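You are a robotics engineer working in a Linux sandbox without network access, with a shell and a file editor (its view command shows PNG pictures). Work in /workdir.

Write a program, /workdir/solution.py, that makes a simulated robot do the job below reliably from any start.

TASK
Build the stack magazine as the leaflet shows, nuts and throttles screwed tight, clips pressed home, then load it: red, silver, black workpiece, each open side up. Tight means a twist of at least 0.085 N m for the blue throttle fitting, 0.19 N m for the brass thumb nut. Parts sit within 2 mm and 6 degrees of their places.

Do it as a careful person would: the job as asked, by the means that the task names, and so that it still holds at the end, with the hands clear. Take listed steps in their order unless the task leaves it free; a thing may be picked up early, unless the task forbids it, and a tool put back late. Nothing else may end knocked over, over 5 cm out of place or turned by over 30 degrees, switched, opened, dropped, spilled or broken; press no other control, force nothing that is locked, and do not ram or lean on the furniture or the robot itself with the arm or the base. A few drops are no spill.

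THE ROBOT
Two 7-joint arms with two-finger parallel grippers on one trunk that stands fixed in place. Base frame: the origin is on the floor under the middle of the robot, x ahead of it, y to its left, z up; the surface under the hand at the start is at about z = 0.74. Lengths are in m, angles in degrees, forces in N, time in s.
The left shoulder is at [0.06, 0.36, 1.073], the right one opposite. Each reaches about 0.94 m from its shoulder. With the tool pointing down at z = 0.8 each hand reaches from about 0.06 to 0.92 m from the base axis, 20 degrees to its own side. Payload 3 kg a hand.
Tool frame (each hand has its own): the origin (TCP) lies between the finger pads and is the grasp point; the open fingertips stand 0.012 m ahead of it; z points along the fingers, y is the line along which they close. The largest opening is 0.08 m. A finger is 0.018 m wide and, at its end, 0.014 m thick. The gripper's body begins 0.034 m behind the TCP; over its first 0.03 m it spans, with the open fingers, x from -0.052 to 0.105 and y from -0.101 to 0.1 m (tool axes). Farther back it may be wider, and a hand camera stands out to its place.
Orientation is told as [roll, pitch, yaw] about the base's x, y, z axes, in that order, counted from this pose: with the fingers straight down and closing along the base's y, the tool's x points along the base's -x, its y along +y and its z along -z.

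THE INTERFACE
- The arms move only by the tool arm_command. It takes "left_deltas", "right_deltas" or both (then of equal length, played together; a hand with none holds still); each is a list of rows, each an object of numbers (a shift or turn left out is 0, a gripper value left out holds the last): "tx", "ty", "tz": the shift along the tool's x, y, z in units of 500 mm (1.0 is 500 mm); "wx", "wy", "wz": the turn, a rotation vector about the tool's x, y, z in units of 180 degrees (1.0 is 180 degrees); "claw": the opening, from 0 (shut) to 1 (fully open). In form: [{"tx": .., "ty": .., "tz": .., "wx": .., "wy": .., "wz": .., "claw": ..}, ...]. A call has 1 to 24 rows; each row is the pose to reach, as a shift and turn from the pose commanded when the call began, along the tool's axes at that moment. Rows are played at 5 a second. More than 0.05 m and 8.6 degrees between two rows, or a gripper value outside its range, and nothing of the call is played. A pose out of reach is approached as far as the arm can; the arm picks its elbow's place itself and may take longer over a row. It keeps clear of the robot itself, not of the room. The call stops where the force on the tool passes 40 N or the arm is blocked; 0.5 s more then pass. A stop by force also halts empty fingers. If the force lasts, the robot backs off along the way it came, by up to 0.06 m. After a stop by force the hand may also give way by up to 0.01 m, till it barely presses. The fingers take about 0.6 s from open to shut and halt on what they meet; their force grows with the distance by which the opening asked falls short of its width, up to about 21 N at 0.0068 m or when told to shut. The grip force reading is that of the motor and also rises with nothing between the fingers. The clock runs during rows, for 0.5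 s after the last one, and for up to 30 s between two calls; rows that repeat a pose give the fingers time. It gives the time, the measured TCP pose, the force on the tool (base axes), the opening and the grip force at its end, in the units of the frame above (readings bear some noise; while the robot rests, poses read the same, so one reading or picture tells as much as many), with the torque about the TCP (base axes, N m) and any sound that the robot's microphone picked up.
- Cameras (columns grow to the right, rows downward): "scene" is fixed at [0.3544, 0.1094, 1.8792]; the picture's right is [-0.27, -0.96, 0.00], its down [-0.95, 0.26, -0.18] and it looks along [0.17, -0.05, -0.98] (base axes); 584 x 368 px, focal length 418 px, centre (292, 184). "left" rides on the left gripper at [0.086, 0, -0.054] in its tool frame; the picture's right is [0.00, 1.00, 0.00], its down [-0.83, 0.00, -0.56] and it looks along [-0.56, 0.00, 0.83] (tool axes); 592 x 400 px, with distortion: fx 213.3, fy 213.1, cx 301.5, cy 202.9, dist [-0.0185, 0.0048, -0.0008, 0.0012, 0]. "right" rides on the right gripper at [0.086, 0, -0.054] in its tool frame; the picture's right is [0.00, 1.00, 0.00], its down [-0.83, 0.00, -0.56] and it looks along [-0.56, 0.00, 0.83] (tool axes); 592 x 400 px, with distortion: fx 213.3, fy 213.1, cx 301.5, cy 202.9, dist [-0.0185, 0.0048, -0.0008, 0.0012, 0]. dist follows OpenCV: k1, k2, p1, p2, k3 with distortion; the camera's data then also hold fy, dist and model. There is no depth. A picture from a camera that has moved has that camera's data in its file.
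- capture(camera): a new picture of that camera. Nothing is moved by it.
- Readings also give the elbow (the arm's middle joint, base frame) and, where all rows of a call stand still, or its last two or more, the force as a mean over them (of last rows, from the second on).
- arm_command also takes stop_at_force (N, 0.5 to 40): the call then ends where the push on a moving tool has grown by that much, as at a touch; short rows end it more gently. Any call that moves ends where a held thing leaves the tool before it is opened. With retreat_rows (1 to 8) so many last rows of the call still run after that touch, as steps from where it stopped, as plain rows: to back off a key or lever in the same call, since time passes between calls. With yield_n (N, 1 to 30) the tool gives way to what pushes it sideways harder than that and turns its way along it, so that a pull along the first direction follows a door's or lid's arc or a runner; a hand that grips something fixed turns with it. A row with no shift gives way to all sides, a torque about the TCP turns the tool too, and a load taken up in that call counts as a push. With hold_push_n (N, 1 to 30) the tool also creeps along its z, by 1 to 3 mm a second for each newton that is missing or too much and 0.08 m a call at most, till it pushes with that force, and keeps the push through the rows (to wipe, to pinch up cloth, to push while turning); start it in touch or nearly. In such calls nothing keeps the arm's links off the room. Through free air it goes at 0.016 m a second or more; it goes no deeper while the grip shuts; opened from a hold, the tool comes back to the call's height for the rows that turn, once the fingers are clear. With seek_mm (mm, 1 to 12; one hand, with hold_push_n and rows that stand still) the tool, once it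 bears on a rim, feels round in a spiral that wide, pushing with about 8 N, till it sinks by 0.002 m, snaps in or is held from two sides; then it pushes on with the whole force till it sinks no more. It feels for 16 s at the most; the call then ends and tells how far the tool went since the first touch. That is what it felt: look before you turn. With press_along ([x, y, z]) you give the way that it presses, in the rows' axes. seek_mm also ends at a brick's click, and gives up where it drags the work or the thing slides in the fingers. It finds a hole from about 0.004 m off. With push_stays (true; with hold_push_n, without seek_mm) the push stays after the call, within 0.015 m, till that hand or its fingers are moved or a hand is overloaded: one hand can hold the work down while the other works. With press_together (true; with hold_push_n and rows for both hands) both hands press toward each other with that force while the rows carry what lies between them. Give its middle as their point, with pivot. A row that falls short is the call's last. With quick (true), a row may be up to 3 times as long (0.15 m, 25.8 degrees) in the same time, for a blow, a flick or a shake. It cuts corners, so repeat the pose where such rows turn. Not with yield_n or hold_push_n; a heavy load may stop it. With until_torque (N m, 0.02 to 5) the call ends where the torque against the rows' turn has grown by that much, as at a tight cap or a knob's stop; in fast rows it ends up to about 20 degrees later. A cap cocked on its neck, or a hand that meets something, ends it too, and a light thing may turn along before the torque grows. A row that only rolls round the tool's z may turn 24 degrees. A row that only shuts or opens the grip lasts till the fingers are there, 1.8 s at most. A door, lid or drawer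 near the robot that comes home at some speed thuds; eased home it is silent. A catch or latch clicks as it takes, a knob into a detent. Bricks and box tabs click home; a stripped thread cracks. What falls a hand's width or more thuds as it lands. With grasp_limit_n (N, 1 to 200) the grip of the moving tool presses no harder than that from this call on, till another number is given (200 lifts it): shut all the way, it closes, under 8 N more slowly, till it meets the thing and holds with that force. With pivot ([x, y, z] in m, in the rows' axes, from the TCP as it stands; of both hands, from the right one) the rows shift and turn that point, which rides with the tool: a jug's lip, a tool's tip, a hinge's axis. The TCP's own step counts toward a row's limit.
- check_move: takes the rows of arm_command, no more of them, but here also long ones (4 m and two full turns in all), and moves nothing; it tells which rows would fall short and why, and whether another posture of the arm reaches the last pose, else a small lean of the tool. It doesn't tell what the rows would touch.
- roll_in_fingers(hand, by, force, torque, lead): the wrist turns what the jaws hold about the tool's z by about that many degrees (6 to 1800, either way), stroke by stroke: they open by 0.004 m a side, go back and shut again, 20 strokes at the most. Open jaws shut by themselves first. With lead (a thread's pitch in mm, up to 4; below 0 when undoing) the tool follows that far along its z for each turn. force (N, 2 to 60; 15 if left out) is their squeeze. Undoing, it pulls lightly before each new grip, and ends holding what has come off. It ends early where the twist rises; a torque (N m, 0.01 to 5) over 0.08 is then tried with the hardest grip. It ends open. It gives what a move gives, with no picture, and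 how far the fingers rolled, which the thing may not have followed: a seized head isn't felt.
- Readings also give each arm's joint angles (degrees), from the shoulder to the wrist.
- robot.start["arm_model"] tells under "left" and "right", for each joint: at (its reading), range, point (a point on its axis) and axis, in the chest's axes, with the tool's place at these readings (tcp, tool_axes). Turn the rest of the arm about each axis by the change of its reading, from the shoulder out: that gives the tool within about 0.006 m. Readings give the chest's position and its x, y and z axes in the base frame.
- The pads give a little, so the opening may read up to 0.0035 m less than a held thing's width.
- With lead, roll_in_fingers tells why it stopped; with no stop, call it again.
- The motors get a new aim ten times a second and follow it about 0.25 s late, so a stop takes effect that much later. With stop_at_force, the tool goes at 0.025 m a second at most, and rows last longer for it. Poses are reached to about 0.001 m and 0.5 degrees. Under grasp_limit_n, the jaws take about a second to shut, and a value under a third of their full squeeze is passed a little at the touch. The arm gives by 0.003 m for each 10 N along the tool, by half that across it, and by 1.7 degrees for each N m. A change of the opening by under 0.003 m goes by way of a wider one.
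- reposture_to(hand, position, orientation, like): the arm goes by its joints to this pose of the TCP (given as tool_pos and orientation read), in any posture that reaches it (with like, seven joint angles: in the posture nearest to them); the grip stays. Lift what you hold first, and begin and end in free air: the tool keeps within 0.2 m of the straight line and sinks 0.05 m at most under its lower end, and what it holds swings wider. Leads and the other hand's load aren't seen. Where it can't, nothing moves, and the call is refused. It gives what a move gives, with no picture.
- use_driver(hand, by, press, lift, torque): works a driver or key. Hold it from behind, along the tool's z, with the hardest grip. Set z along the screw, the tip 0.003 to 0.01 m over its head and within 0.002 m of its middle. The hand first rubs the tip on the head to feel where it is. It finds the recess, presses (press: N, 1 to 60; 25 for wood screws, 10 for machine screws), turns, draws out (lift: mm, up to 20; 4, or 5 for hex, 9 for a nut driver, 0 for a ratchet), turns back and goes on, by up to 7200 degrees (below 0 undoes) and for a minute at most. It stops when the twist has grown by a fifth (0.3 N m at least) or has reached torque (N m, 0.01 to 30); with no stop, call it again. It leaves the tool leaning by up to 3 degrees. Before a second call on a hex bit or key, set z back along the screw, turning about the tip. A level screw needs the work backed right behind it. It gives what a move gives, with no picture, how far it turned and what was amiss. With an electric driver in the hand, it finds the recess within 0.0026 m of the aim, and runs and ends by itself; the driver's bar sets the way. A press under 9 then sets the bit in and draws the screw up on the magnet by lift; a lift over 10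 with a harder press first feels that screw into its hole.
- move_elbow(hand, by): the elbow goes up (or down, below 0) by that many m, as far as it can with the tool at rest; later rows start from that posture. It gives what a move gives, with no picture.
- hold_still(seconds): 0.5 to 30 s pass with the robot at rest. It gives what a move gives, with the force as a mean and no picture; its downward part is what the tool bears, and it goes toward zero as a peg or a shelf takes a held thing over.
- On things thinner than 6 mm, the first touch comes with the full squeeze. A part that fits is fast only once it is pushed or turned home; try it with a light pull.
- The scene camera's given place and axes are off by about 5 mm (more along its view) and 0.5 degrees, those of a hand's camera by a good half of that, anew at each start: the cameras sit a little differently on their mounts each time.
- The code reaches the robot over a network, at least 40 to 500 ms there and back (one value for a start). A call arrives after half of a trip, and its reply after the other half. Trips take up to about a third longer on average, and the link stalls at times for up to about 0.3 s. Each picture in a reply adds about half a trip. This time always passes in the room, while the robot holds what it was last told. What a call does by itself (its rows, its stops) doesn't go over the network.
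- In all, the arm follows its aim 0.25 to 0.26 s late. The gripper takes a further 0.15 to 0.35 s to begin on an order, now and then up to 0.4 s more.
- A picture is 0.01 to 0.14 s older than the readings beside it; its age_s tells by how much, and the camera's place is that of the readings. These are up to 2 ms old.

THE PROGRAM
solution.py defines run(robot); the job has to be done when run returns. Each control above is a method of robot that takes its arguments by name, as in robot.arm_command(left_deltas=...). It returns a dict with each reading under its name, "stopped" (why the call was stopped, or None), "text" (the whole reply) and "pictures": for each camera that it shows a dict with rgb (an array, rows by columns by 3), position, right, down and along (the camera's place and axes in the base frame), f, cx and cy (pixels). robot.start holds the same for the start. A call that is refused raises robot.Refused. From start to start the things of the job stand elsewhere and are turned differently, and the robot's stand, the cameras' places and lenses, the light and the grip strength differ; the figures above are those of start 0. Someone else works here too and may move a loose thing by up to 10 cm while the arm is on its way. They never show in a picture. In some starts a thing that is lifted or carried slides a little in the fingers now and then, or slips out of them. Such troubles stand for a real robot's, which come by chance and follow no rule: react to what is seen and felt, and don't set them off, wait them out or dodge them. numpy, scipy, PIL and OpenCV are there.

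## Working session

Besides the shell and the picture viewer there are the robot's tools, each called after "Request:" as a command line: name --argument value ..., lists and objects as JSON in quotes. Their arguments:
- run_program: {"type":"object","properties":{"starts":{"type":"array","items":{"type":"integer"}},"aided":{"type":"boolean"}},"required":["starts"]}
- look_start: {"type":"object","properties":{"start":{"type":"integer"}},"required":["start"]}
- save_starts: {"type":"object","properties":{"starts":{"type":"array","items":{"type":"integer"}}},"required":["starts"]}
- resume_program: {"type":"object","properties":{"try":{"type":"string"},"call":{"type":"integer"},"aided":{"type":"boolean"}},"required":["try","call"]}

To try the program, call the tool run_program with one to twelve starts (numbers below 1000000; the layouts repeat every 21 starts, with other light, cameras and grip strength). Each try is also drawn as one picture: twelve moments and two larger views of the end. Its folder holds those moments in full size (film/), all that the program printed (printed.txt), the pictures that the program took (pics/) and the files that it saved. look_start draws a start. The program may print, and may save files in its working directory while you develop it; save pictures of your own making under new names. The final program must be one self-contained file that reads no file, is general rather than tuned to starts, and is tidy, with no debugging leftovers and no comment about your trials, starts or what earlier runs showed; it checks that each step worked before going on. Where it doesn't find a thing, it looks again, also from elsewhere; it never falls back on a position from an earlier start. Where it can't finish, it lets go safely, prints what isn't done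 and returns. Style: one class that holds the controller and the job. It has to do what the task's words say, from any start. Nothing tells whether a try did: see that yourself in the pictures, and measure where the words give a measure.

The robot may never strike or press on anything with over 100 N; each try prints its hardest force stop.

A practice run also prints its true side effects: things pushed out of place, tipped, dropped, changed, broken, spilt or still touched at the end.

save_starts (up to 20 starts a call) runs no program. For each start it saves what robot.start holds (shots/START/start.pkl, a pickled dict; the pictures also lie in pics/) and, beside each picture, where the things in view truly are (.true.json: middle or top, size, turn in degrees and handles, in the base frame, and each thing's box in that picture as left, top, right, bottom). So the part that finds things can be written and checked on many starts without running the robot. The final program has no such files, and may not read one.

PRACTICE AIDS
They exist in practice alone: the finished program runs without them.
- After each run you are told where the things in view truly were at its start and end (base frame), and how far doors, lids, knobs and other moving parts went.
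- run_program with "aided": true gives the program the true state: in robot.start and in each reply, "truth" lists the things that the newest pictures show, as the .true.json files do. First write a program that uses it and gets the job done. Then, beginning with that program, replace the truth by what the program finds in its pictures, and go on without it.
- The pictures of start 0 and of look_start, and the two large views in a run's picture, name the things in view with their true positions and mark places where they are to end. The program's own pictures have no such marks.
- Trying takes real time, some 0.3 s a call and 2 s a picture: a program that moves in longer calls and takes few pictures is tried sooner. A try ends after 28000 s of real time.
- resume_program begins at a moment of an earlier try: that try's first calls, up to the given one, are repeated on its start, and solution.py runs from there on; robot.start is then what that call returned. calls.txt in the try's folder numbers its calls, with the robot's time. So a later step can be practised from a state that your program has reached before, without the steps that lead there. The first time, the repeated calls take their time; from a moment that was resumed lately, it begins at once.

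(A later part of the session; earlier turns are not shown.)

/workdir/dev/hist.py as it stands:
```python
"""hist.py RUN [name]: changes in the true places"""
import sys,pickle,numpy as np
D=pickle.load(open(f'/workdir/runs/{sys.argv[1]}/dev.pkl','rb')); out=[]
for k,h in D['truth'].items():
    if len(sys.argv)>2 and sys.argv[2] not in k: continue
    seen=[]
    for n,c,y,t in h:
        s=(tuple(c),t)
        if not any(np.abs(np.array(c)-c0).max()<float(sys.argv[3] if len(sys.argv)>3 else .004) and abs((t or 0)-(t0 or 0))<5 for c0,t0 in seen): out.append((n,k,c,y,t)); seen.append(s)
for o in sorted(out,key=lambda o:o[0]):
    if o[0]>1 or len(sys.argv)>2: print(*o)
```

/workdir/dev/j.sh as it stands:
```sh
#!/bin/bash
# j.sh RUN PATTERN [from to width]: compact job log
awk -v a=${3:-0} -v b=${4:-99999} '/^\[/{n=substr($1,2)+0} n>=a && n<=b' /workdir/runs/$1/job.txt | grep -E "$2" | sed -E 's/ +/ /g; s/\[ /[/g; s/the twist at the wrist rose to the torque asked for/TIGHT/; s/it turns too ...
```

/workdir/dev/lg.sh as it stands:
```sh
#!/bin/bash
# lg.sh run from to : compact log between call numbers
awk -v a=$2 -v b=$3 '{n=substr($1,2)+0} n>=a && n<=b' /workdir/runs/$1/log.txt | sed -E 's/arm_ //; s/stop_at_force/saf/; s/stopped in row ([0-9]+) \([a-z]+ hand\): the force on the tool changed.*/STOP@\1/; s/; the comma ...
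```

Request:
run_program --starts '[105,106,107,108,109,110,111,112,113,114,115,116]' --aided true

```text
start 105: the program ran to its end; ended at 1529 s after 443 calls; force stops 0; side effects: none; picture: runs/035_start105/film.png
truly, at the start (base frame, m): feeder base plate middle [0.7, 0.075, 0.771], turned -90.0 degrees; gold guide rail middle [0.74, 0.362, 0.753], turned -90.0 degrees; gold guide rail middle [0.887, 0.417, 0.753], turned 89.0 degrees; white pusher middle [0.678, 0.366, 0.751], turned -77.0 degrees; orange link pin middle [0.505, 0.301, 0.756], turned -92.0 degrees; red end stop middle [0.839, 0.369, 0.756], turned -179.0 degrees; blue tube bridge middle [0.843, -0.23, 0.75], turned 39.0 degrees; clear magazine tube middle [0.595, -0.113, 0.775], turned 138.0 degrees; red workpiece middle [0.526, -0.235, 0.752], turned 150.0 degrees; silver workpiece middle [0.713, -0.173, 0.752], turned 11.0 degrees; black workpiece middle [0.603, -0.253, 0.752], turned -51.0 degrees; push cylinder middle [0.555, 0.32, 0.751], turned -97.0 degrees; blue throttle fitting middle [0.789, -0.081, 0.757], turned 171.0 degrees; blue throttle fitting middle [0.623, 0.08, 0.757], turned 8.0 degrees; black reed switch middle [0.543, 0.022, 0.772], turned -91.0 degrees; black reed switch middle [0.542, -0.024, 0.772], turned -91.0 degrees
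truly, at the end (base frame, m): feeder base plate middle [0.699, 0.075, 0.771], turned -90.0 degrees; gold guide rail middle [0.669, -0.005, 0.767], turned -90.0 degrees; gold guide rail middle [0.728, -0.005, 0.767], turned 90.0 degrees; white pusher middle [0.699, 0.065, 0.765], turned -90.0 degrees; orange link pin middle [0.699, 0.103, 0.774], turned -92.0 degrees; red end stop middle [0.699, -0.09, 0.77], turned -90.0 degrees; blue tube bridge middle [0.699, -0.006, 0.791], turned 90.0 degrees; clear magazine tube middle [0.699, -0.005, 0.824], turned 152.0 degrees; red workpiece middle [0.699, -0.005, 0.766], turned -180.0 degrees; silver workpiece middle [0.7, -0.004, 0.791], turned 24.0 degrees; black workpiece middle [0.699, -0.006, 0.816], turned -37.0 degrees; push cylinder middle [0.699, 0.167, 0.771], turned -90.0 degrees; blue throttle fitting middle [0.699, 0.141, 0.793], turned -170.0 degrees; blue throttle fitting middle [0.698, 0.229, 0.793], turned -46.0 degrees; black reed switch middle [0.699, 0.165, 0.779], turned -90.0 degrees; black reed switch middle [0.699, 0.205, 0.779], turned -90.0 degrees
The magazine is built and loaded.

start 106: the program ran to its end; ended at 1437 s after 424 calls; force stops 0; side effects: none; picture: runs/035_start106/film.png
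truly, at the start (base frame, m): feeder base plate middle [0.67, 0.041, 0.771], turned -91.0 degrees; gold guide rail middle [0.883, 0.305, 0.753], turned -11.0 degrees; gold guide rail middle [0.439, 0.279, 0.753], turned -101.0 degrees; white pusher middle [0.649, 0.369, 0.751], turned 24.0 degrees; orange link pin middle [0.755, 0.137, 0.756], turned -103.0 degrees; red end stop middle [0.744, 0.319, 0.756], turned 130.0 degrees; blue tube bridge middle [0.72, -0.25, 0.75], turned -90.0 degrees; clear magazine tube middle [0.598, -0.197, 0.775], turned 1.0 degrees; red workpiece middle [0.721, -0.402, 0.752], turned 114.0 degrees; silver workpiece middle [0.443, -0.259, 0.752], turned 83.0 degrees; black workpiece middle [0.571, -0.133, 0.752], turned -178.0 degrees; push cylinder middle [0.561, 0.34, 0.751], turned -93.0 degrees; blue throttle fitting middle [0.588, -0.079, 0.757], turned -112.0 degrees; blue throttle fitting middle [0.43, 0.004, 0.757], turned -101.0 degrees; black reed switch middle [0.485, 0.0, 0.772], turned -88.0 degrees; black reed switch middle [0.487, -0.046, 0.772], turned -88.0 degrees
truly, at the end (base frame, m): feeder base plate middle [0.668, 0.04, 0.771], turned -91.0 degrees; gold guide rail middle [0.697, -0.041, 0.767], turned -91.0 degrees; gold guide rail middle [0.637, -0.039, 0.767], turned -91.0 degrees; white pusher middle [0.668, 0.031, 0.765], turned -91.0 degrees; orange link pin middle [0.669, 0.069, 0.774], turned -164.0 degrees; red end stop middle [0.666, -0.125, 0.77], turned 88.0 degrees; blue tube bridge middle [0.666, -0.04, 0.791], turned -91.0 degrees; clear magazine tube middle [0.666, -0.04, 0.824], turned 15.0 degrees; red workpiece middle [0.667, -0.041, 0.766], turned 143.0 degrees; silver workpiece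 middle [0.666, -0.041, 0.791], turned 97.0 degrees; black workpiece middle [0.666, -0.04, 0.816], turned -149.0 degrees; push cylinder middle [0.67, 0.133, 0.771], turned -91.0 degrees; blue throttle fitting middle [0.669, 0.106, 0.793], turned -37.0 degrees; blue throttle fitting middle [0.671, 0.194, 0.793], turned -147.0 degrees; black reed switch middle [0.67, 0.13, 0.779], turned -92.0 degrees; black reed switch middle [0.67, 0.17, 0.779], turned -91.0 degrees
truly, parts that move: left hand button slides from 0 (shut) to 4 (open) mm: -0 at the start, -0 to -0 on the way, -0 at the end
The magazine is built and loaded.

start 107: the program ran to its end; ended at 1442 s after 439 calls; force stops 0; side effects: none; picture: runs/035_start107/film.png
truly, at the start (base frame, m): feeder base plate middle [0.7, -0.075, 0.771], turned -90.0 degrees; gold guide rail middle [0.695, 0.293, 0.753], turned 2.0 degrees; gold guide rail middle [0.931, 0.198, 0.753], turned 21.0 degrees; white pusher middle [0.619, 0.184, 0.751], turned -138.0 degrees; orange link pin middle [0.617, -0.072, 0.756], turned 56.0 degrees; red end stop middle [0.553, 0.086, 0.756], turned -97.0 degrees; blue tube bridge middle [0.851, -0.394, 0.75], turned -39.0 degrees; clear magazine tube middle [0.619, -0.422, 0.775], turned 51.0 degrees; red workpiece middle [0.483, -0.111, 0.752], turned -115.0 degrees; silver workpiece middle [0.652, -0.315, 0.752], turned 46.0 degrees; black workpiece middle [0.746, -0.346, 0.752], turned -105.0 degrees; push cylinder middle [0.536, 0.221, 0.751], turned -87.0 degrees; blue throttle fitting middle [0.462, 0.209, 0.757], turned 95.0 degrees; blue throttle fitting middle [0.618, -0.027, 0.757], turned -111.0 degrees; black reed switch middle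 [0.559, -0.123, 0.772], turned -90.0 degrees; black reed switch middle [0.559, -0.169, 0.772], turned -90.0 degrees
truly, at the end (base frame, m): feeder base plate middle [0.697, -0.076, 0.771], turned -90.0 degrees; gold guide rail middle [0.668, -0.155, 0.767], turned -90.0 degrees; gold guide rail middle [0.727, -0.156, 0.767], turned -90.0 degrees; white pusher middle [0.698, -0.086, 0.765], turned -90.0 degrees; orange link pin middle [0.698, -0.048, 0.774], turned 116.0 degrees; red end stop middle [0.697, -0.241, 0.77], turned 90.0 degrees; blue tube bridge middle [0.698, -0.156, 0.791], turned 90.0 degrees; clear magazine tube middle [0.698, -0.156, 0.824], turned 67.0 degrees; red workpiece middle [0.699, -0.155, 0.766], turned -101.0 degrees; silver workpiece middle [0.697, -0.157, 0.791], turned 59.0 degrees; black workpiece middle [0.698, -0.156, 0.816], turned -105.0 degrees; push cylinder middle [0.697, 0.017, 0.771], turned -90.0 degrees; blue throttle fitting middle [0.697, 0.078, 0.793], turned 80.0 degrees; blue throttle fitting middle [0.697, -0.01, 0.793], turned -80.0 degrees; black reed switch middle [0.697, 0.054, 0.779], turned -90.0 degrees; black reed switch middle [0.697, 0.014, 0.779], turned -90.0 degrees
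The magazine is built and loaded.

start 108: the program ran to its end; ended at 1502 s after 489 calls; force stops 0; side effects: none; picture: runs/035_start108/film.png
truly, at the start (base frame, m): feeder base plate middle [0.788, -0.019, 0.771], turned -83.0 degrees; gold guide rail middle [0.671, 0.371, 0.753], turned -2.0 degrees; gold guide rail middle [0.89, 0.321, 0.753], turned -2.0 degrees; white pusher middle [0.631, 0.245, 0.751], turned -72.0 degrees; orange link pin middle [0.681, -0.019, 0.756], turned 48.0 degrees; red end stop middle [0.669, 0.137, 0.756], turned -139.0 degrees; blue tube bridge middle [0.778, -0.316, 0.75], turned 11.0 degrees; clear magazine tube middle [0.657, -0.243, 0.775], turned -51.0 degrees; red workpiece middle [0.933, -0.393, 0.752], turned 115.0 degrees; silver workpiece middle [0.655, -0.359, 0.752], turned 72.0 degrees; black workpiece middle [0.573, -0.299, 0.752], turned -56.0 degrees; push cylinder middle [0.526, 0.094, 0.751], turned -83.0 degrees; blue throttle fitting middle [0.682, 0.041, 0.757], turned 132.0 degrees; blue throttle fitting middle [0.688, 0.08, 0.757], turned -83.0 degrees; black reed switch middle [0.595, -0.067, 0.772], turned -90.0 degrees; black reed switch middle [0.595, -0.113, 0.772], turned -90.0 degrees
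truly, at the end (base frame, m): feeder base plate middle [0.769, -0.021, 0.771], turned -88.0 degrees; gold guide rail middle [0.743, -0.102, 0.767], turned -88.0 degrees; gold guide rail middle [0.802, -0.1, 0.767], turned 92.0 degrees; white pusher middle [0.77, -0.031, 0.765], turned -87.0 degrees; orange link pin middle [0.768, 0.007, 0.774], turned 35.0 degrees; red end stop middle [0.775, -0.186, 0.77], turned 92.0 degrees; blue tube bridge middle [0.772, -0.101, 0.791], turned 92.0 degrees; clear magazine tube middle [0.772, -0.1, 0.824], turned -49.0 degrees; red workpiece middle [0.773, -0.1, 0.766], turned 72.0 degrees; silver workpiece middle [0.771, -0.1, 0.791], turned 85.0 degrees; black workpiece middle [0.772, -0.101, 0.816], turned -38.0 degrees; push cylinder middle [0.766, 0.071, 0.771], turned -88.0 degrees; blue throttle fitting middle [0.763, 0.133, 0.793], turned 150.0 degrees; blue throttle fitting middle [0.767, 0.045, 0.793], turned -138.0 degrees; black reed switch middle [0.766, 0.069, 0.779], turned -86.0 degrees; black reed switch middle [0.764, 0.109, 0.779], turned -88.0 degrees
The magazine is built and loaded.

start 109: the program ran to its end; ended at 1490 s after 499 calls; force stops 0; side effects: none; picture: runs/035_start109/film.png
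truly, at the start (base frame, m): feeder base plate middle [0.768, -0.006, 0.771], turned -90.0 degrees; gold guide rail middle [0.893, 0.284, 0.753], turned -86.0 degrees; gold guide rail middle [0.785, 0.292, 0.753], turned -76.0 degrees; white pusher middle [0.647, 0.169, 0.751], turned 175.0 degrees; orange link pin middle [0.682, -0.166, 0.756], turned 129.0 degrees; red end stop middle [0.684, 0.041, 0.756], turned 17.0 degrees; blue tube bridge middle [0.896, -0.379, 0.75], turned 24.0 degrees; clear magazine tube middle [0.711, -0.259, 0.775], turned -173.0 degrees; red workpiece middle [0.608, -0.238, 0.752], turned 97.0 degrees; silver workpiece middle [0.77, -0.351, 0.752], turned -39.0 degrees; black workpiece middle [0.669, -0.371, 0.752], turned 173.0 degrees; push cylinder middle [0.523, 0.113, 0.751], turned -86.0 degrees; blue throttle fitting middle [0.607, 0.226, 0.757], turned -113.0 degrees; blue throttle fitting middle [0.641, 0.109, 0.757], turned -4.0 degrees; black reed switch middle [0.589, -0.072, 0.772], turned -90.0 degrees; black reed switch middle [0.589, -0.118, 0.772], turned -90.0 degrees
truly, at the end (base frame, m): feeder base plate middle [0.766, -0.006, 0.771], turned -90.0 degrees; gold guide rail middle [0.796, -0.086, 0.767], turned -90.0 degrees; gold guide rail middle [0.736, -0.086, 0.767], turned -90.0 degrees; white pusher middle [0.766, -0.016, 0.765], turned -90.0 degrees; orange link pin middle [0.766, 0.021, 0.774], turned 144.0 degrees; red end stop middle [0.766, -0.172, 0.77], turned -90.0 degrees; blue tube bridge middle [0.765, -0.087, 0.791], turned 90.0 degrees; clear magazine tube middle [0.766, -0.086, 0.824], turned -174.0 degrees; red workpiece middle [0.765, -0.086, 0.766], turned -7.0 degrees; silver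 workpiece middle [0.765, -0.087, 0.791], turned -24.0 degrees; black workpiece middle [0.766, -0.087, 0.816], turned -172.0 degrees; push cylinder middle [0.766, 0.086, 0.771], turned -90.0 degrees; blue throttle fitting middle [0.766, 0.148, 0.793], turned -108.0 degrees; blue throttle fitting middle [0.766, 0.06, 0.793], turned 64.0 degrees; black reed switch middle [0.766, 0.084, 0.779], turned -90.0 degrees; black reed switch middle [0.766, 0.124, 0.779], turned -91.0 degrees
The magazine is built and loaded.

start 110: the program ran to its end; ended at 2085 s after 480 calls; force stops 0; side effects: none; picture: runs/035_start110/film.png
truly, at the start (base frame, m): feeder base plate middle [0.707, 0.033, 0.771], turned -89.0 degrees; gold guide rail middle [0.693, 0.405, 0.753], turned 2.0 degrees; gold guide rail middle [0.923, 0.315, 0.753], turned 163.0 degrees; white pusher middle [0.55, 0.335, 0.751], turned 106.0 degrees; orange link pin middle [0.591, 0.153, 0.756], turned 127.0 degrees; red end stop middle [0.703, 0.314, 0.756], turned -3.0 degrees; blue tube bridge middle [0.762, -0.216, 0.75], turned -92.0 degrees; clear magazine tube middle [0.698, -0.317, 0.775], turned -78.0 degrees; red workpiece middle [0.585, -0.154, 0.752], turned -158.0 degrees; silver workpiece middle [0.799, -0.324, 0.752], turned 81.0 degrees; black workpiece middle [0.546, -0.224, 0.752], turned 81.0 degrees; push cylinder middle [0.618, 0.276, 0.751], turned -97.0 degrees; blue throttle fitting middle [0.58, 0.047, 0.757], turned 111.0 degrees; blue throttle fitting middle [0.802, 0.311, 0.757], turned 72.0 degrees; black reed switch middle [0.527, 0.005, 0.772], turned -90.0 degrees; black reed switch middle [0.527, -0.041, 0.772], turned -90.0 degrees
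truly, at the end (base frame, m): feeder base plate middle [0.704, 0.032, 0.771], turned -90.0 degrees; gold guide rail middle [0.675, -0.048, 0.767], turned -90.0 degrees; gold guide rail middle [0.734, -0.048, 0.767], turned 90.0 degrees; white pusher middle [0.704, 0.022, 0.765], turned -90.0 degrees; orange link pin middle [0.704, 0.06, 0.774], turned 82.0 degrees; red end stop middle [0.706, -0.133, 0.77], turned 90.0 degrees; blue tube bridge middle [0.705, -0.049, 0.791], turned -89.0 degrees; clear magazine tube middle [0.705, -0.049, 0.824], turned -48.0 degrees; red workpiece middle [0.705, -0.05, 0.766], turned -143.0 degrees; silver workpiece middle [0.705, -0.047, 0.791], turned 110.0 degrees; black workpiece middle [0.705, -0.048, 0.816], turned 97.0 degrees; push cylinder middle [0.703, 0.124, 0.771], turned -90.0 degrees; blue throttle fitting middle [0.703, 0.098, 0.793], turned 45.0 degrees; blue throttle fitting middle [0.703, 0.186, 0.793], turned 57.0 degrees; black reed switch middle [0.703, 0.122, 0.779], turned -90.0 degrees; black reed switch middle [0.703, 0.162, 0.779], turned -89.0 degrees
The magazine is built and loaded.

start 111: the program ran to its end; ended at 1585 s after 565 calls; force stops 0; side effects: none; picture: runs/035_start111/film.png
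truly, at the start (base frame, m): feeder base plate middle [0.742, -0.023, 0.771], turned -83.0 degrees; gold guide rail middle [0.656, 0.233, 0.753], turned -157.0 degrees; gold guide rail middle [0.812, 0.311, 0.753], turned 95.0 degrees; white pusher middle [0.913, 0.308, 0.751], turned -115.0 degrees; orange link pin middle [0.474, -0.024, 0.756], turned 156.0 degrees; red end stop middle [0.593, 0.146, 0.756], turned 75.0 degrees; blue tube bridge middle [0.829, -0.305, 0.75], turned -49.0 degrees; clear magazine tube middle [0.489, -0.2, 0.775], turned -144.0 degrees; red workpiece middle [0.565, -0.191, 0.752], turned 108.0 degrees; silver workpiece middle [0.697, -0.268, 0.752], turned -35.0 degrees; black workpiece middle [0.644, -0.34, 0.752], turned 169.0 degrees; push cylinder middle [0.61, 0.337, 0.751], turned 177.0 degrees; blue throttle fitting middle [0.627, -0.065, 0.757], turned -64.0 degrees; blue throttle fitting middle [0.624, -0.219, 0.757], turned 107.0 degrees; black reed switch middle [0.533, -0.062, 0.772], turned -88.0 degrees; black reed switch middle [0.535, -0.108, 0.772], turned -88.0 degrees
truly, at the end (base frame, m): feeder base plate middle [0.738, -0.023, 0.771], turned -84.0 degrees; gold guide rail middle [0.777, -0.099, 0.767], turned -84.0 degrees; gold guide rail middle [0.718, -0.106, 0.767], turned 96.0 degrees; white pusher middle [0.74, -0.033, 0.765], turned -83.0 degrees; orange link pin middle [0.736, 0.005, 0.774], turned 101.0 degrees; red end stop middle [0.757, -0.187, 0.77], turned -84.0 degrees; blue tube bridge middle [0.747, -0.102, 0.791], turned -83.0 degrees; clear magazine tube middle [0.747, -0.103, 0.824], turned -137.0 degrees; red workpiece middle [0.747, -0.103, 0.766], turned 116.0 degrees; silver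 workpiece middle [0.746, -0.104, 0.791], turned -29.0 degrees; black workpiece middle [0.747, -0.103, 0.816], turned -170.0 degrees; push cylinder middle [0.728, 0.069, 0.771], turned -83.0 degrees; blue throttle fitting middle [0.721, 0.13, 0.793], turned -70.0 degrees; blue throttle fitting middle [0.731, 0.043, 0.793], turned 118.0 degrees; black reed switch middle [0.724, 0.106, 0.779], turned -84.0 degrees; black reed switch middle [0.729, 0.067, 0.779], turned 97.0 degrees
The magazine is built and loaded.

start 112: the program ran to its end; ended at 1619 s after 515 calls; force stops 0; side effects: none; picture: runs/035_start112/film.png
truly, at the start (base frame, m): feeder base plate middle [0.5, -0.025, 0.771], turned -90.0 degrees; gold guide rail middle [0.541, 0.282, 0.753], turned -110.0 degrees; gold guide rail middle [0.614, 0.311, 0.753], turned -99.0 degrees; white pusher middle [0.443, 0.227, 0.751], turned -67.0 degrees; orange link pin middle [0.628, 0.022, 0.756], turned 87.0 degrees; red end stop middle [0.302, 0.328, 0.756], turned -135.0 degrees; blue tube bridge middle [0.713, -0.379, 0.75], turned -66.0 degrees; clear magazine tube middle [0.429, -0.276, 0.775], turned 55.0 degrees; red workpiece middle [0.558, -0.24, 0.752], turned 90.0 degrees; black workpiece middle [0.594, -0.133, 0.752], turned -95.0 degrees; push cylinder middle [0.372, 0.292, 0.751], turned 96.0 degrees; blue throttle fitting middle [0.386, -0.206, 0.757], turned 37.0 degrees; blue throttle fitting middle [0.413, 0.074, 0.757], turned -68.0 degrees; black reed switch middle [0.345, -0.067, 0.772], turned -90.0 degrees; black reed switch middle [0.345, -0.113, 0.772], turned -90.0 degrees; green light sensor middle [0.335, 0.16, 0.752], turned 89.0 degrees
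truly, at the end (base frame, m): feeder base plate middle [0.498, -0.026, 0.771], turned -90.0 degrees; gold guide rail middle [0.528, -0.106, 0.767], turned -90.0 degrees; gold guide rail middle [0.468, -0.105, 0.767], turned -90.0 degrees; white pusher middle [0.498, -0.035, 0.765], turned -89.0 degrees; orange link pin middle [0.497, 0.003, 0.774], turned 12.0 degrees; red end stop middle [0.499, -0.191, 0.77], turned 90.0 degrees; blue tube bridge middle [0.498, -0.106, 0.791], turned -90.0 degrees; clear magazine tube middle [0.499, -0.106, 0.824], turned 70.0 degrees; red workpiece middle [0.498, -0.106, 0.766], turned -144.0 degrees; silver workpiece middle [0.498, -0.105, 0.791], turned -89.0 degrees; black workpiece middle [0.499, -0.106, 0.816], turned -171.0 degrees; push cylinder middle [0.498, 0.067, 0.771], turned -90.0 degrees; blue throttle fitting middle [0.498, 0.04, 0.793], turned 72.0 degrees; blue throttle fitting middle [0.498, 0.128, 0.793], turned -107.0 degrees; black reed switch middle [0.498, 0.104, 0.779], turned -91.0 degrees; black reed switch middle [0.498, 0.064, 0.779], turned -90.0 degrees
The magazine is built and loaded.

start 113: the program ran to its end; ended at 1814 s after 567 calls; force stops 0; side effects: none; picture: runs/035_start113/film.png
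truly, at the start (base frame, m): feeder base plate middle [0.73, 0.0, 0.771], turned -89.0 degrees; gold guide rail middle [0.619, 0.207, 0.753], turned -81.0 degrees; gold guide rail middle [0.811, 0.297, 0.753], turned -84.0 degrees; white pusher middle [0.905, 0.311, 0.751], turned -108.0 degrees; orange link pin middle [0.526, -0.082, 0.756], turned -129.0 degrees; red end stop middle [0.558, 0.348, 0.756], turned -25.0 degrees; blue tube bridge middle [0.941, -0.294, 0.75], turned -104.0 degrees; clear magazine tube middle [0.838, -0.332, 0.775], turned 145.0 degrees; red workpiece middle [0.654, -0.299, 0.752], turned 88.0 degrees; silver workpiece middle [0.556, -0.261, 0.752], turned -92.0 degrees; black workpiece middle [0.728, -0.278, 0.752], turned 112.0 degrees; push cylinder middle [0.682, 0.401, 0.751], turned 6.0 degrees; blue throttle fitting middle [0.498, 0.094, 0.757], turned 75.0 degrees; blue throttle fitting middle [0.834, 0.041, 0.757], turned -38.0 degrees; black reed switch middle [0.603, -0.079, 0.772], turned -88.0 degrees; black reed switch middle [0.605, -0.125, 0.772], turned -88.0 degrees
truly, at the end (base frame, m): feeder base plate middle [0.726, 0.0, 0.771], turned -88.0 degrees; gold guide rail middle [0.699, -0.081, 0.767], turned -88.0 degrees; gold guide rail middle [0.758, -0.079, 0.767], turned -88.0 degrees; white pusher middle [0.727, -0.012, 0.765], turned -88.0 degrees; orange link pin middle [0.725, 0.027, 0.774], turned -133.0 degrees; red end stop middle [0.732, -0.165, 0.77], turned 92.0 degrees; blue tube bridge middle [0.728, -0.081, 0.791], turned -88.0 degrees; clear magazine tube middle [0.728, -0.08, 0.824], turned 178.0 degrees; silver workpiece middle [0.728, -0.081, 0.791], turned -91.0 degrees; black workpiece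 middle [0.729, -0.081, 0.816], turned 129.0 degrees; push cylinder middle [0.723, 0.092, 0.771], turned -88.0 degrees; blue throttle fitting middle [0.721, 0.154, 0.793], turned 93.0 degrees; blue throttle fitting middle [0.724, 0.066, 0.793], turned 43.0 degrees; black reed switch middle [0.723, 0.09, 0.779], turned -88.0 degrees; black reed switch middle [0.722, 0.13, 0.779], turned -89.0 degrees; green light sensor middle [0.732, -0.163, 0.79], turned -88.0 degrees
truly, parts that move: left hand button slides from 0 (shut) to 4 (open) mm: -0 at the start, -0 to -0 on the way, -0 at the end
The magazine is built and loaded.

start 114: the program ran to its end; ended at 1434 s after 436 calls; force stops 0; side effects: none; picture: runs/035_start114/film.png
truly, at the start (base frame, m): feeder base plate middle [0.7, -0.025, 0.771], turned -90.0 degrees; gold guide rail middle [0.732, 0.306, 0.753], turned -89.0 degrees; gold guide rail middle [0.856, 0.306, 0.753], turned -26.0 degrees; white pusher middle [0.584, 0.213, 0.751], turned 168.0 degrees; orange link pin middle [0.512, -0.028, 0.756], turned -61.0 degrees; red end stop middle [0.486, 0.222, 0.756], turned 80.0 degrees; blue tube bridge middle [0.777, -0.282, 0.75], turned -97.0 degrees; clear magazine tube middle [0.662, -0.274, 0.775], turned -88.0 degrees; red workpiece middle [0.902, -0.402, 0.752], turned -25.0 degrees; silver workpiece middle [0.57, -0.242, 0.752], turned 145.0 degrees; black workpiece middle [0.497, -0.227, 0.752], turned 125.0 degrees; push cylinder middle [0.518, 0.327, 0.751], turned -47.0 degrees; blue throttle fitting middle [0.487, 0.1, 0.757], turned 36.0 degrees; blue throttle fitting middle [0.528, -0.158, 0.757], turned -97.0 degrees; black reed switch middle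 [0.578, -0.036, 0.772], turned -100.0 degrees; black reed switch middle [0.57, -0.081, 0.772], turned -100.0 degrees
truly, at the end (base frame, m): feeder base plate middle [0.697, -0.025, 0.771], turned -90.0 degrees; gold guide rail middle [0.667, -0.104, 0.767], turned -90.0 degrees; gold guide rail middle [0.726, -0.104, 0.767], turned -90.0 degrees; white pusher middle [0.697, -0.034, 0.765], turned -90.0 degrees; orange link pin middle [0.697, 0.003, 0.774], turned -46.0 degrees; red end stop middle [0.696, -0.19, 0.77], turned -90.0 degrees; blue tube bridge middle [0.697, -0.105, 0.791], turned 90.0 degrees; clear magazine tube middle [0.696, -0.105, 0.824], turned -88.0 degrees; silver workpiece middle [0.696, -0.106, 0.791], turned 159.0 degrees; black workpiece middle [0.696, -0.105, 0.816], turned 125.0 degrees; push cylinder middle [0.697, 0.068, 0.771], turned -90.0 degrees; blue throttle fitting middle [0.697, 0.129, 0.793], turned 57.0 degrees; blue throttle fitting middle [0.697, 0.041, 0.793], turned -82.0 degrees; black reed switch middle [0.697, 0.065, 0.779], turned -90.0 degrees; black reed switch middle [0.697, 0.105, 0.779], turned -90.0 degrees; green light sensor middle [0.696, -0.188, 0.79], turned -90.0 degrees
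The magazine is built and loaded.

start 115: the program ran to its end; ended at 1537 s after 453 calls; force stops 0; side effects: none; picture: runs/035_start115/film.png
truly, at the start (base frame, m): feeder base plate middle [0.588, 0.037, 0.771], turned 93.0 degrees; gold guide rail middle [0.59, 0.341, 0.753], turned -100.0 degrees; gold guide rail middle [0.76, 0.371, 0.753], turned -115.0 degrees; white pusher middle [0.46, 0.417, 0.751], turned -164.0 degrees; orange link pin middle [0.388, -0.349, 0.756], turned -26.0 degrees; red end stop middle [0.479, 0.203, 0.756], turned 93.0 degrees; blue tube bridge middle [0.629, -0.25, 0.75], turned -89.0 degrees; clear magazine tube middle [0.525, -0.245, 0.775], turned 66.0 degrees; red workpiece middle [0.714, -0.301, 0.752], turned -77.0 degrees; silver workpiece middle [0.421, -0.182, 0.752], turned 40.0 degrees; black workpiece middle [0.379, -0.279, 0.752], turned 168.0 degrees; push cylinder middle [0.395, 0.283, 0.751], turned -75.0 degrees; blue throttle fitting middle [0.473, 0.058, 0.757], turned 166.0 degrees; blue throttle fitting middle [0.686, 0.301, 0.757], turned 179.0 degrees; black reed switch middle [0.408, -0.025, 0.772], turned -88.0 degrees; black reed switch middle [0.41, -0.07, 0.772], turned -88.0 degrees
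truly, at the end (base frame, m): feeder base plate middle [0.587, 0.037, 0.771], turned 93.0 degrees; gold guide rail middle [0.612, 0.119, 0.767], turned -87.0 degrees; gold guide rail middle [0.552, 0.115, 0.767], turned -87.0 degrees; white pusher middle [0.587, 0.047, 0.765], turned 92.0 degrees; orange link pin middle [0.588, 0.009, 0.774], turned 6.0 degrees; red end stop middle [0.576, 0.201, 0.77], turned 94.0 degrees; blue tube bridge middle [0.582, 0.116, 0.791], turned -86.0 degrees; clear magazine tube middle [0.582, 0.117, 0.824], turned 100.0 degrees; red workpiece middle [0.583, 0.116, 0.766], turned -28.0 degrees; silver workpiece middle [0.582, 0.117, 0.791], turned 73.0 degrees; black workpiece middle [0.582, 0.118, 0.816], turned -144.0 degrees; push cylinder middle [0.592, -0.055, 0.771], turned 93.0 degrees; blue throttle fitting middle [0.59, -0.029, 0.793], turned 137.0 degrees; blue throttle fitting middle [0.596, -0.117, 0.793], turned 142.0 degrees; black reed switch middle [0.594, -0.093, 0.779], turned -87.0 degrees; black reed switch middle [0.592, -0.053, 0.779], turned -87.0 degrees
The magazine is built and loaded.

start 116: the program ran to its end; ended at 1461 s after 467 calls; force stops 0; side effects: none; picture: runs/035_start116/film.png
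truly, at the start (base frame, m): feeder base plate middle [0.541, 0.146, 0.771], turned -93.0 degrees; gold guide rail middle [0.582, 0.496, 0.753], turned -97.0 degrees; gold guide rail middle [0.724, 0.51, 0.753], turned 58.0 degrees; white pusher middle [0.496, 0.548, 0.751], turned -4.0 degrees; orange link pin middle [0.394, -0.184, 0.756], turned -34.0 degrees; red end stop middle [0.469, 0.399, 0.756], turned -165.0 degrees; blue tube bridge middle [0.569, -0.128, 0.75], turned -178.0 degrees; clear magazine tube middle [0.45, -0.099, 0.775], turned 171.0 degrees; red workpiece middle [0.626, -0.222, 0.752], turned -89.0 degrees; silver workpiece middle [0.359, -0.077, 0.752], turned -34.0 degrees; black workpiece middle [0.407, 0.006, 0.752], turned 96.0 degrees; push cylinder middle [0.359, 0.423, 0.751], turned 151.0 degrees; blue throttle fitting middle [0.301, -0.016, 0.757], turned -65.0 degrees; blue throttle fitting middle [0.295, 0.324, 0.757], turned -130.0 degrees; black reed switch middle [0.342, 0.112, 0.772], turned -89.0 degrees; black reed switch middle [0.343, 0.066, 0.772], turned -89.0 degrees
truly, at the end (base frame, m): feeder base plate middle [0.538, 0.146, 0.771], turned -93.0 degrees; gold guide rail middle [0.503, 0.067, 0.767], turned -94.0 degrees; gold guide rail middle [0.563, 0.064, 0.767], turned 86.0 degrees; white pusher middle [0.539, 0.136, 0.765], turned -93.0 degrees; orange link pin middle [0.541, 0.173, 0.774], turned -22.0 degrees; red end stop middle [0.528, -0.019, 0.77], turned -93.0 degrees; blue tube bridge middle [0.533, 0.065, 0.791], turned 87.0 degrees; clear magazine tube middle [0.534, 0.065, 0.824], turned -177.0 degrees; red workpiece middle [0.535, 0.063, 0.766], turned -61.0 degrees; silver workpiece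 middle [0.534, 0.064, 0.791], turned -38.0 degrees; black workpiece middle [0.534, 0.065, 0.816], turned 32.0 degrees; push cylinder middle [0.544, 0.238, 0.771], turned -93.0 degrees; blue throttle fitting middle [0.547, 0.299, 0.793], turned -9.0 degrees; blue throttle fitting middle [0.542, 0.211, 0.793], turned -163.0 degrees; black reed switch middle [0.544, 0.235, 0.779], turned -93.0 degrees; black reed switch middle [0.546, 0.275, 0.779], turned -93.0 degrees
The magazine is built and loaded.
```

```bash
cd /workdir/dev; for s in $(seq 105 116); do echo "-- $s"; awk '/== /{name=$4} /!|seek|pop|drawn/{print name,$0}' ../runs/035_start$s/job.txt | sed -E 's/ +/ /g; s/\[ /[/g; s/it sank and bears.*//; s/; the commanded.*//' | cut -c1-130; done
```

```text
-- 105
rail [50] !plan draw rail [886.6 416.6 740. ] 89 l lean 30 push 0 cost 31 -> [867.5 411.7 740. ] 120
rail [58] drawn [882.4 417.1 740. ] -86
rail [58] !plan draw rail [882.4 417.1 740. ] -86 l lean 30 push 0 cost 30 -> [863.8 410.6 740. ] -55
rail [66] drawn [879. 417.1 740. ] 98
rail [66] !plan draw rail [879. 417.1 740. ] 98 l lean 20 push 0 cost 28 -> [860.9 409.2 740. ] 129
rail [74] drawn [856.9 409.5 740. ] 130
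cylinder [148] seek [[-0.0004, -0.0007, -0.0035]] 
-- 106
rail [65] seek [[-0.0003, -0.0005, -0.0286]] 
throttle [146] roll 180.0 3 [671.5 194.4 799.3] it has come off its thread and is still held pop
throttle [149] !! screw the throttle did not come tight
-- 107
rail [51] !plan draw rail [930.5 197.4 740. ] 21 l lean 20 push 3.5 cost 31 -> [860.3 170.8 740. ] 21
rail [59] drawn [878.1 177.7 740. ] 21
red [396] !! inspect_load the red workpiece is caught in the tube
-- 108
 [45] !located plate [771.1 -21.2 740. ] -88 ['[771.1 -21.2 740. ] -88 m0.86 s0.55 c0.97', '[948.1 -5.3 740. ] -84 m0.61 s0.16 c0.
cylinder [168] seek [[0.0, -0.0009, -0.0037]] 
throttle [193] roll 520.0 5 [764.8 132.7 798.6] it has come off its thread and is still held pop
throttle [196] !! screw the throttle did not come tight
nut [394] seek [[-0.0004, -0.0007, -0.0045]] 
-- 109
rail [50] !plan draw rail [893.5 283.9 740. ] 94 l lean 30 push 0 cost 25 -> [843.6 280.5 740. ] 94
rail [58] drawn [843.7 280.4 740. ] 90
cylinder [143] seek [[-0.0001, -0.0003, -0.0036]] 
pin [216] seek [[-0.0011, -0.0009, -0.0075]] 
bridge [302] seek [[-0.0017, -0.0009, -0.0007]] 
red [393] !not picked gap 51.6
red [395] !unseen red workpiece s0.14 c0.44 #1 d [30.5 52.5 0. 0. -0. -0. ]
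red [395] !not picked gap 80.0
red [401] !located red workpiece [651.2 -155.2 765.9] -96 tilt 177 ['[651.2 -155.2 765.9] -96 tilt 177 m0.84 s0.82 c1.00', '[651. 
red [421] !not picked gap 80.1
-- 110
stop [76] !! call the stop slipped in the fingers
stop [82] !located stop [706.3 312.3 740. ] -1 ['[706.3 312.3 740. ] -1 m1.01 s0.73 c0.86', '[706.2 312.5 764.2] 139 tilt 179 m0.5
cylinder [148] seek [[-0.0003, -0.0008, -0.0036]] 
nut [324] seek [[-0.0012, -0.0005, -0.0045]] 
nut [384] !! screw the nut did not come tight
-- 111
rail [47] seek [[-0.0036, -0.0001, 0.0001]] 
rail [69] seek [[0.0005, 0.0009, -0.03]] 
reed [270] !stop stopped in row 16 (left hand): the held thing left the tool
reed [270] !! call the reed slipped in the fingers
reed [279] !located reed [643.4 33.6 746.6] -86 tilt 91 ['[643.4 33.6 746.6] -86 tilt 91 m0.94 s0.71 c0.76', '[643.5 14.2 764.4] -
reed [287] !not picked gap 33.8
reed [295] !not picked gap 34.0
reed [304] !not picked gap 33.8
reed [306] !not picked gap 79.9
reed [314] !not picked gap 34.4
reed [316] !unseen reed s0.09 c0.00 #1 d [1.5 24.6 -29.4 -63.8 -6. 1.9]
reed [316] !not picked gap 79.7
reed [323] !located reed [615.5 -66.3 746.1] -151 tilt 92 ['[615.5 -66.3 746.1] -151 tilt 92 m0.91 s0.65 c0.80', '[598.5 -73.4 763
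reed [371] !! mount the reed does not sit home
reed [392] !! mount the reed does not sit home
-- 112
cylinder [150] seek [[0.0, -0.0006, -0.0036]] 
pin [226] seek [[-0.0016, 0.0009, 0.0002]] 
red [413] !not picked gap 50.7
red [415] !unseen red workpiece s0.20 c0.38 #1 d [-45.1 45.3 0. 0. -0. 0. ]
red [415] !not picked gap 79.7
red [421] !located red workpiece [657.5 -239.5 766. ] -172 tilt 177 ['[657.5 -239.5 766. ] -172 tilt 177 m0.81 s0.82 c1.00', '[657
red [438] !not picked gap 79.8
-- 113
throttle [205] roll 530.0 5 [727.3 66. 798.5] it has come off its thread and is still held pop
throttle [208] !! screw the throttle did not come tight
throttle [224] roll 534.0 6 [726.8 65.9 799.4] it has come off its thread and is still held pop
throttle [227] !! screw the throttle did not come tight
reed [327] heard pop, pop
tube [498] seek [[0.0008, 0.0014, 0.0005]] 
-- 114
rail [47] seek [[-0.0027, 0.0006, -0.0003]] 
rail [67] seek [[-0.0017, -0.0026, -0.0451]] 
stop [90] seek [[-0.0013, -0.0008, -0.0078]] 
pusher [110] seek [[-0.0033, -0.0012, -0.0261]] 
nut [306] seek [[-0.0006, 0.0007, -0.0047]] 
-- 115
throttle [153] heard pop
pin [210] !neighbours gone ['silver workpiece']
pin [210] !not picked gap 79.4
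pin [216] !located silver workpiece [420.9 -181.7 740. ] -0 ['[420.9 -181.7 740. ] -0 m1.21 s0.70 c0.81', '[423.4 -182.7 760. ] 99
pin [230] seek [[-0.0016, -0.0011, 0.0005]] 
-- 116
rail [48] seek [[-0.0013, -0.0007, 0.0002]] 
throttle [151] roll 190.0 3 [549.7 298.8 799.2] it has come off its thread and is still held pop
throttle [154] !! screw the throttle did not come tight
throttle [169] roll 142.0 3 [548.9 298. 800.5] the twist at the wrist rose to the torque asked for pop
throttle [172] !! screw the throttle did not come tight
throttle [214] roll 370.0 4 [543.4 211.3 799. ] it has come off its thread and is still held pop
throttle [217] !! screw the throttle did not come tight
bridge [325] seek [[-0.0006, -0.001, -0.0004]] 
```

```bash
cd /workdir/dev; ./j.sh 035_start109 '.' 385 403 140; ./lg.sh 035_start109 388 394 170 | grep -v '##'; python hist.py 035_start109 'red work' | head; ./j.sh 035_start112 '.' 405 415 140;  ./lg.sh 035_start112 408 414 170 | grep -v '##'; python hist.py 035_start112 'red work' | head
```

```text
[385] plate plate s0.68 c0.88 d [0.1 -0. 0. 0. -0. 0. ]
[385] inspect tube s0.64 c0.63 d [0.3 -0.7 -0.9 -0.3 -0.8 0. ]
[385] == 15 red workpiece t=1271
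[385] plan red workpiece [607.1 -239. 740. ] 0 r lean 0 x 0 cost 8
[387] see red workpiece s0.66 c1.00 #1 d [0.4 0.1 0. -0. 0. -0. ]
[393] !not picked gap 51.6
[393] plan red workpiece [607.6 -238.9 740. ] -0 r lean 0 x 0 cost 8
[395] !unseen red workpiece s0.14 c0.44 #1 d [30.5 52.5 0. 0. -0. -0. ]
[395] !not picked gap 80.0
[401] !located red workpiece [651.2 -155.2 765.9] -96 tilt 177 ['[651.2 -155.2 765.9] -96 tilt 177 m0.84 s0.82 c1.00', '[651. -155.6 740. ] 
[401] plan red workpiece [651.2 -155.2 765.9] -96 tilt 177 r lean 31 x 4 cost 26 -> [547.5 160. 759.5] 180 tilt 90
[403] see red workpiece s0.78 c1.00 #1 d [-0.2 0.7 0.3 0.5 1.1 -0. ]
[388] 1277s r 3 saf: 10,gap: 51.0 at [607.3 -239. 796.1] [-0.2 0. 60.1] F [-0.4,0.4,-0.5] M [-0.01,-0.01,0.01] gap 51.1 0.1 | q 
[389] 1278s r 5 saf: 6 at [607.9 -239.2 774.2] [-0.2 0.1 60.1] F [0.0,0.0,-0.1] M [0.01,0.0,0.01] gap 51.1 0.0 | q 
[390] 1280s r 3 saf: 6 at [607. -240.6 764.6] [0.3 0. 60.1] F [-0.6,0.2,0.5] M [0.0,0.01,-0.03] gap 51.1 0.1 | q 
[391] 1281s r 1 gap: 0.0 at [607.1 -240.6 764.8] [0.3 0. 60.1] F [1.1,0.1,0.1] M [0.0,0.02,0.0] gap 0.2 16.1 | q 
[392] 1282s r 1 gap: 51.0 at [607.1 -240.5 764.8] [0.3 0. 60.1] F [-0.5,0.4,0.7] M [0.03,-0.02,0.01] gap 51.6 0.1 | q 
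[393] 1284s r 4 at [607.1 -238.9 825.5] [0.2 0. 60. ] F [0.3,-0.2,0.1] M [0.03,-0.01,0.0] gap 51.6 0.1 | q 
[394] 1286s r 6 gap: 80.0 at [608. -238.8 826.3] [0.2 0. 60.1] F [-0.1,-0.3,-0.6] M [-0.02,-0.05,0.02] gap 80.0 0.0 | q [0,26,12,124,-10,31,-41]
1 red workpiece [0.608, -0.238, 0.752] 97.0 0
388 red workpiece [0.651, -0.155, 0.752] 98.0 0
408 red workpiece [0.651, -0.156, 0.777] 98.0 0
409 red workpiece [0.592, 0.127, 0.798] -108.0 82
410 red workpiece [0.561, 0.16, 0.783] -92.0 88
412 red workpiece [0.56, 0.16, 0.766] -91.0 88
413 red workpiece [0.56, 0.161, 0.76] -91.0 88
432 red workpiece [0.58, 0.162, 0.785] 20.0 7
433 red workpiece [0.581, 0.16, 0.777] 23.0 2
435 red workpiece [0.579, 0.16, 0.758] 23.0 2
[405] plate plate s0.69 c0.89 d [0.1 -0.1 0. 0. 0. 0. ]
[405] inspect tube s0.69 c0.51 d [0.3 0.3 -1.2 -0.1 -0.8 -0. ]
[405] == 15 red workpiece t=1394
[405] plan red workpiece [557.4 -240.8 740. ] -0 r lean 0 x 0 cost 8
[407] see red workpiece s0.64 c1.00 #1 d [-0.2 0.5 0. -0. 0. 0. ]
[413] !not picked gap 50.7
[413] plan red workpiece [557.2 -240.3 740. ] -0 r lean 0 x 0 cost 8
[415] !unseen red workpiece s0.20 c0.38 #1 d [-45.1 45.3 0. 0. -0. 0. ]
[415] !not picked gap 79.7
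[408] 1401s r 3 saf: 10,gap: 51.0 at [557.2 -239.7 796.1] [-0.1 0. 90. ] F [0.1,0.1,0.3] M [0.0,0.01,0.03] gap 51.0 0.1 | q 
[409] 1403s r 5 saf: 6 at [556.6 -239.7 772.4] [-0.1 0. 90. ] F [0.7,-0.5,-0.1] M [0.0,-0.01,0.0] gap 51.0 0.0 | q 
[410] 1404s r 3 saf: 6 at [557.7 -240.4 766.6] [0.6 -0.1 90. ] F [0.1,-0.3,-0.6] M [0.01,0.03,0.01] gap 51.0 0.0 | q 
[411] 1406s r 1 gap: 0.0 at [557.6 -240.2 766.4] [0.6 0. 90. ] F [0.9,0.6,0.8] M [0.01,-0.01,0.02] gap 0.0 33.1 | q 
[412] 1407s r 1 gap: 51.0 at [557.6 -240.2 766.4] [0.6 0. 90. ] F [-0.3,0.0,0.2] M [0.01,-0.01,-0.02] gap 50.7 0.0 | q 
[413] 1409s r 5 at [557.6 -242.1 826.3] [0.6 0. 90. ] F [-1.0,-0.3,-0.2] M [0.02,0.03,0.01] gap 50.7 0.0 | q 
[414] 1412s r 6 gap: 80.0 at [557.4 -238.5 825.1] [-0.1 0.1 90. ] F [0.1,0.2,-0.2] M [0.03,0.0,0.0] gap 79.7 0.0 | q [6,20,7,135,-6,26,-72]
1 red workpiece [0.558, -0.24, 0.752] 90.0 0
408 red workpiece [0.658, -0.239, 0.752] 97.0 0
428 red workpiece [0.657, -0.24, 0.779] 97.0 0
429 red workpiece [0.499, -0.28, 0.786] 28.0 87
432 red workpiece [0.5, -0.28, 0.766] 29.0 89
433 red workpiece [0.5, -0.28, 0.76] 29.0 88
447 red workpiece [0.481, -0.259, 0.786] -155.0 6
448 red workpiece [0.48, -0.26, 0.777] -158.0 1
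450 red workpiece [0.479, -0.26, 0.759] -158.0 1
451 red workpiece [0.479, -0.26, 0.753] -158.0 1
```

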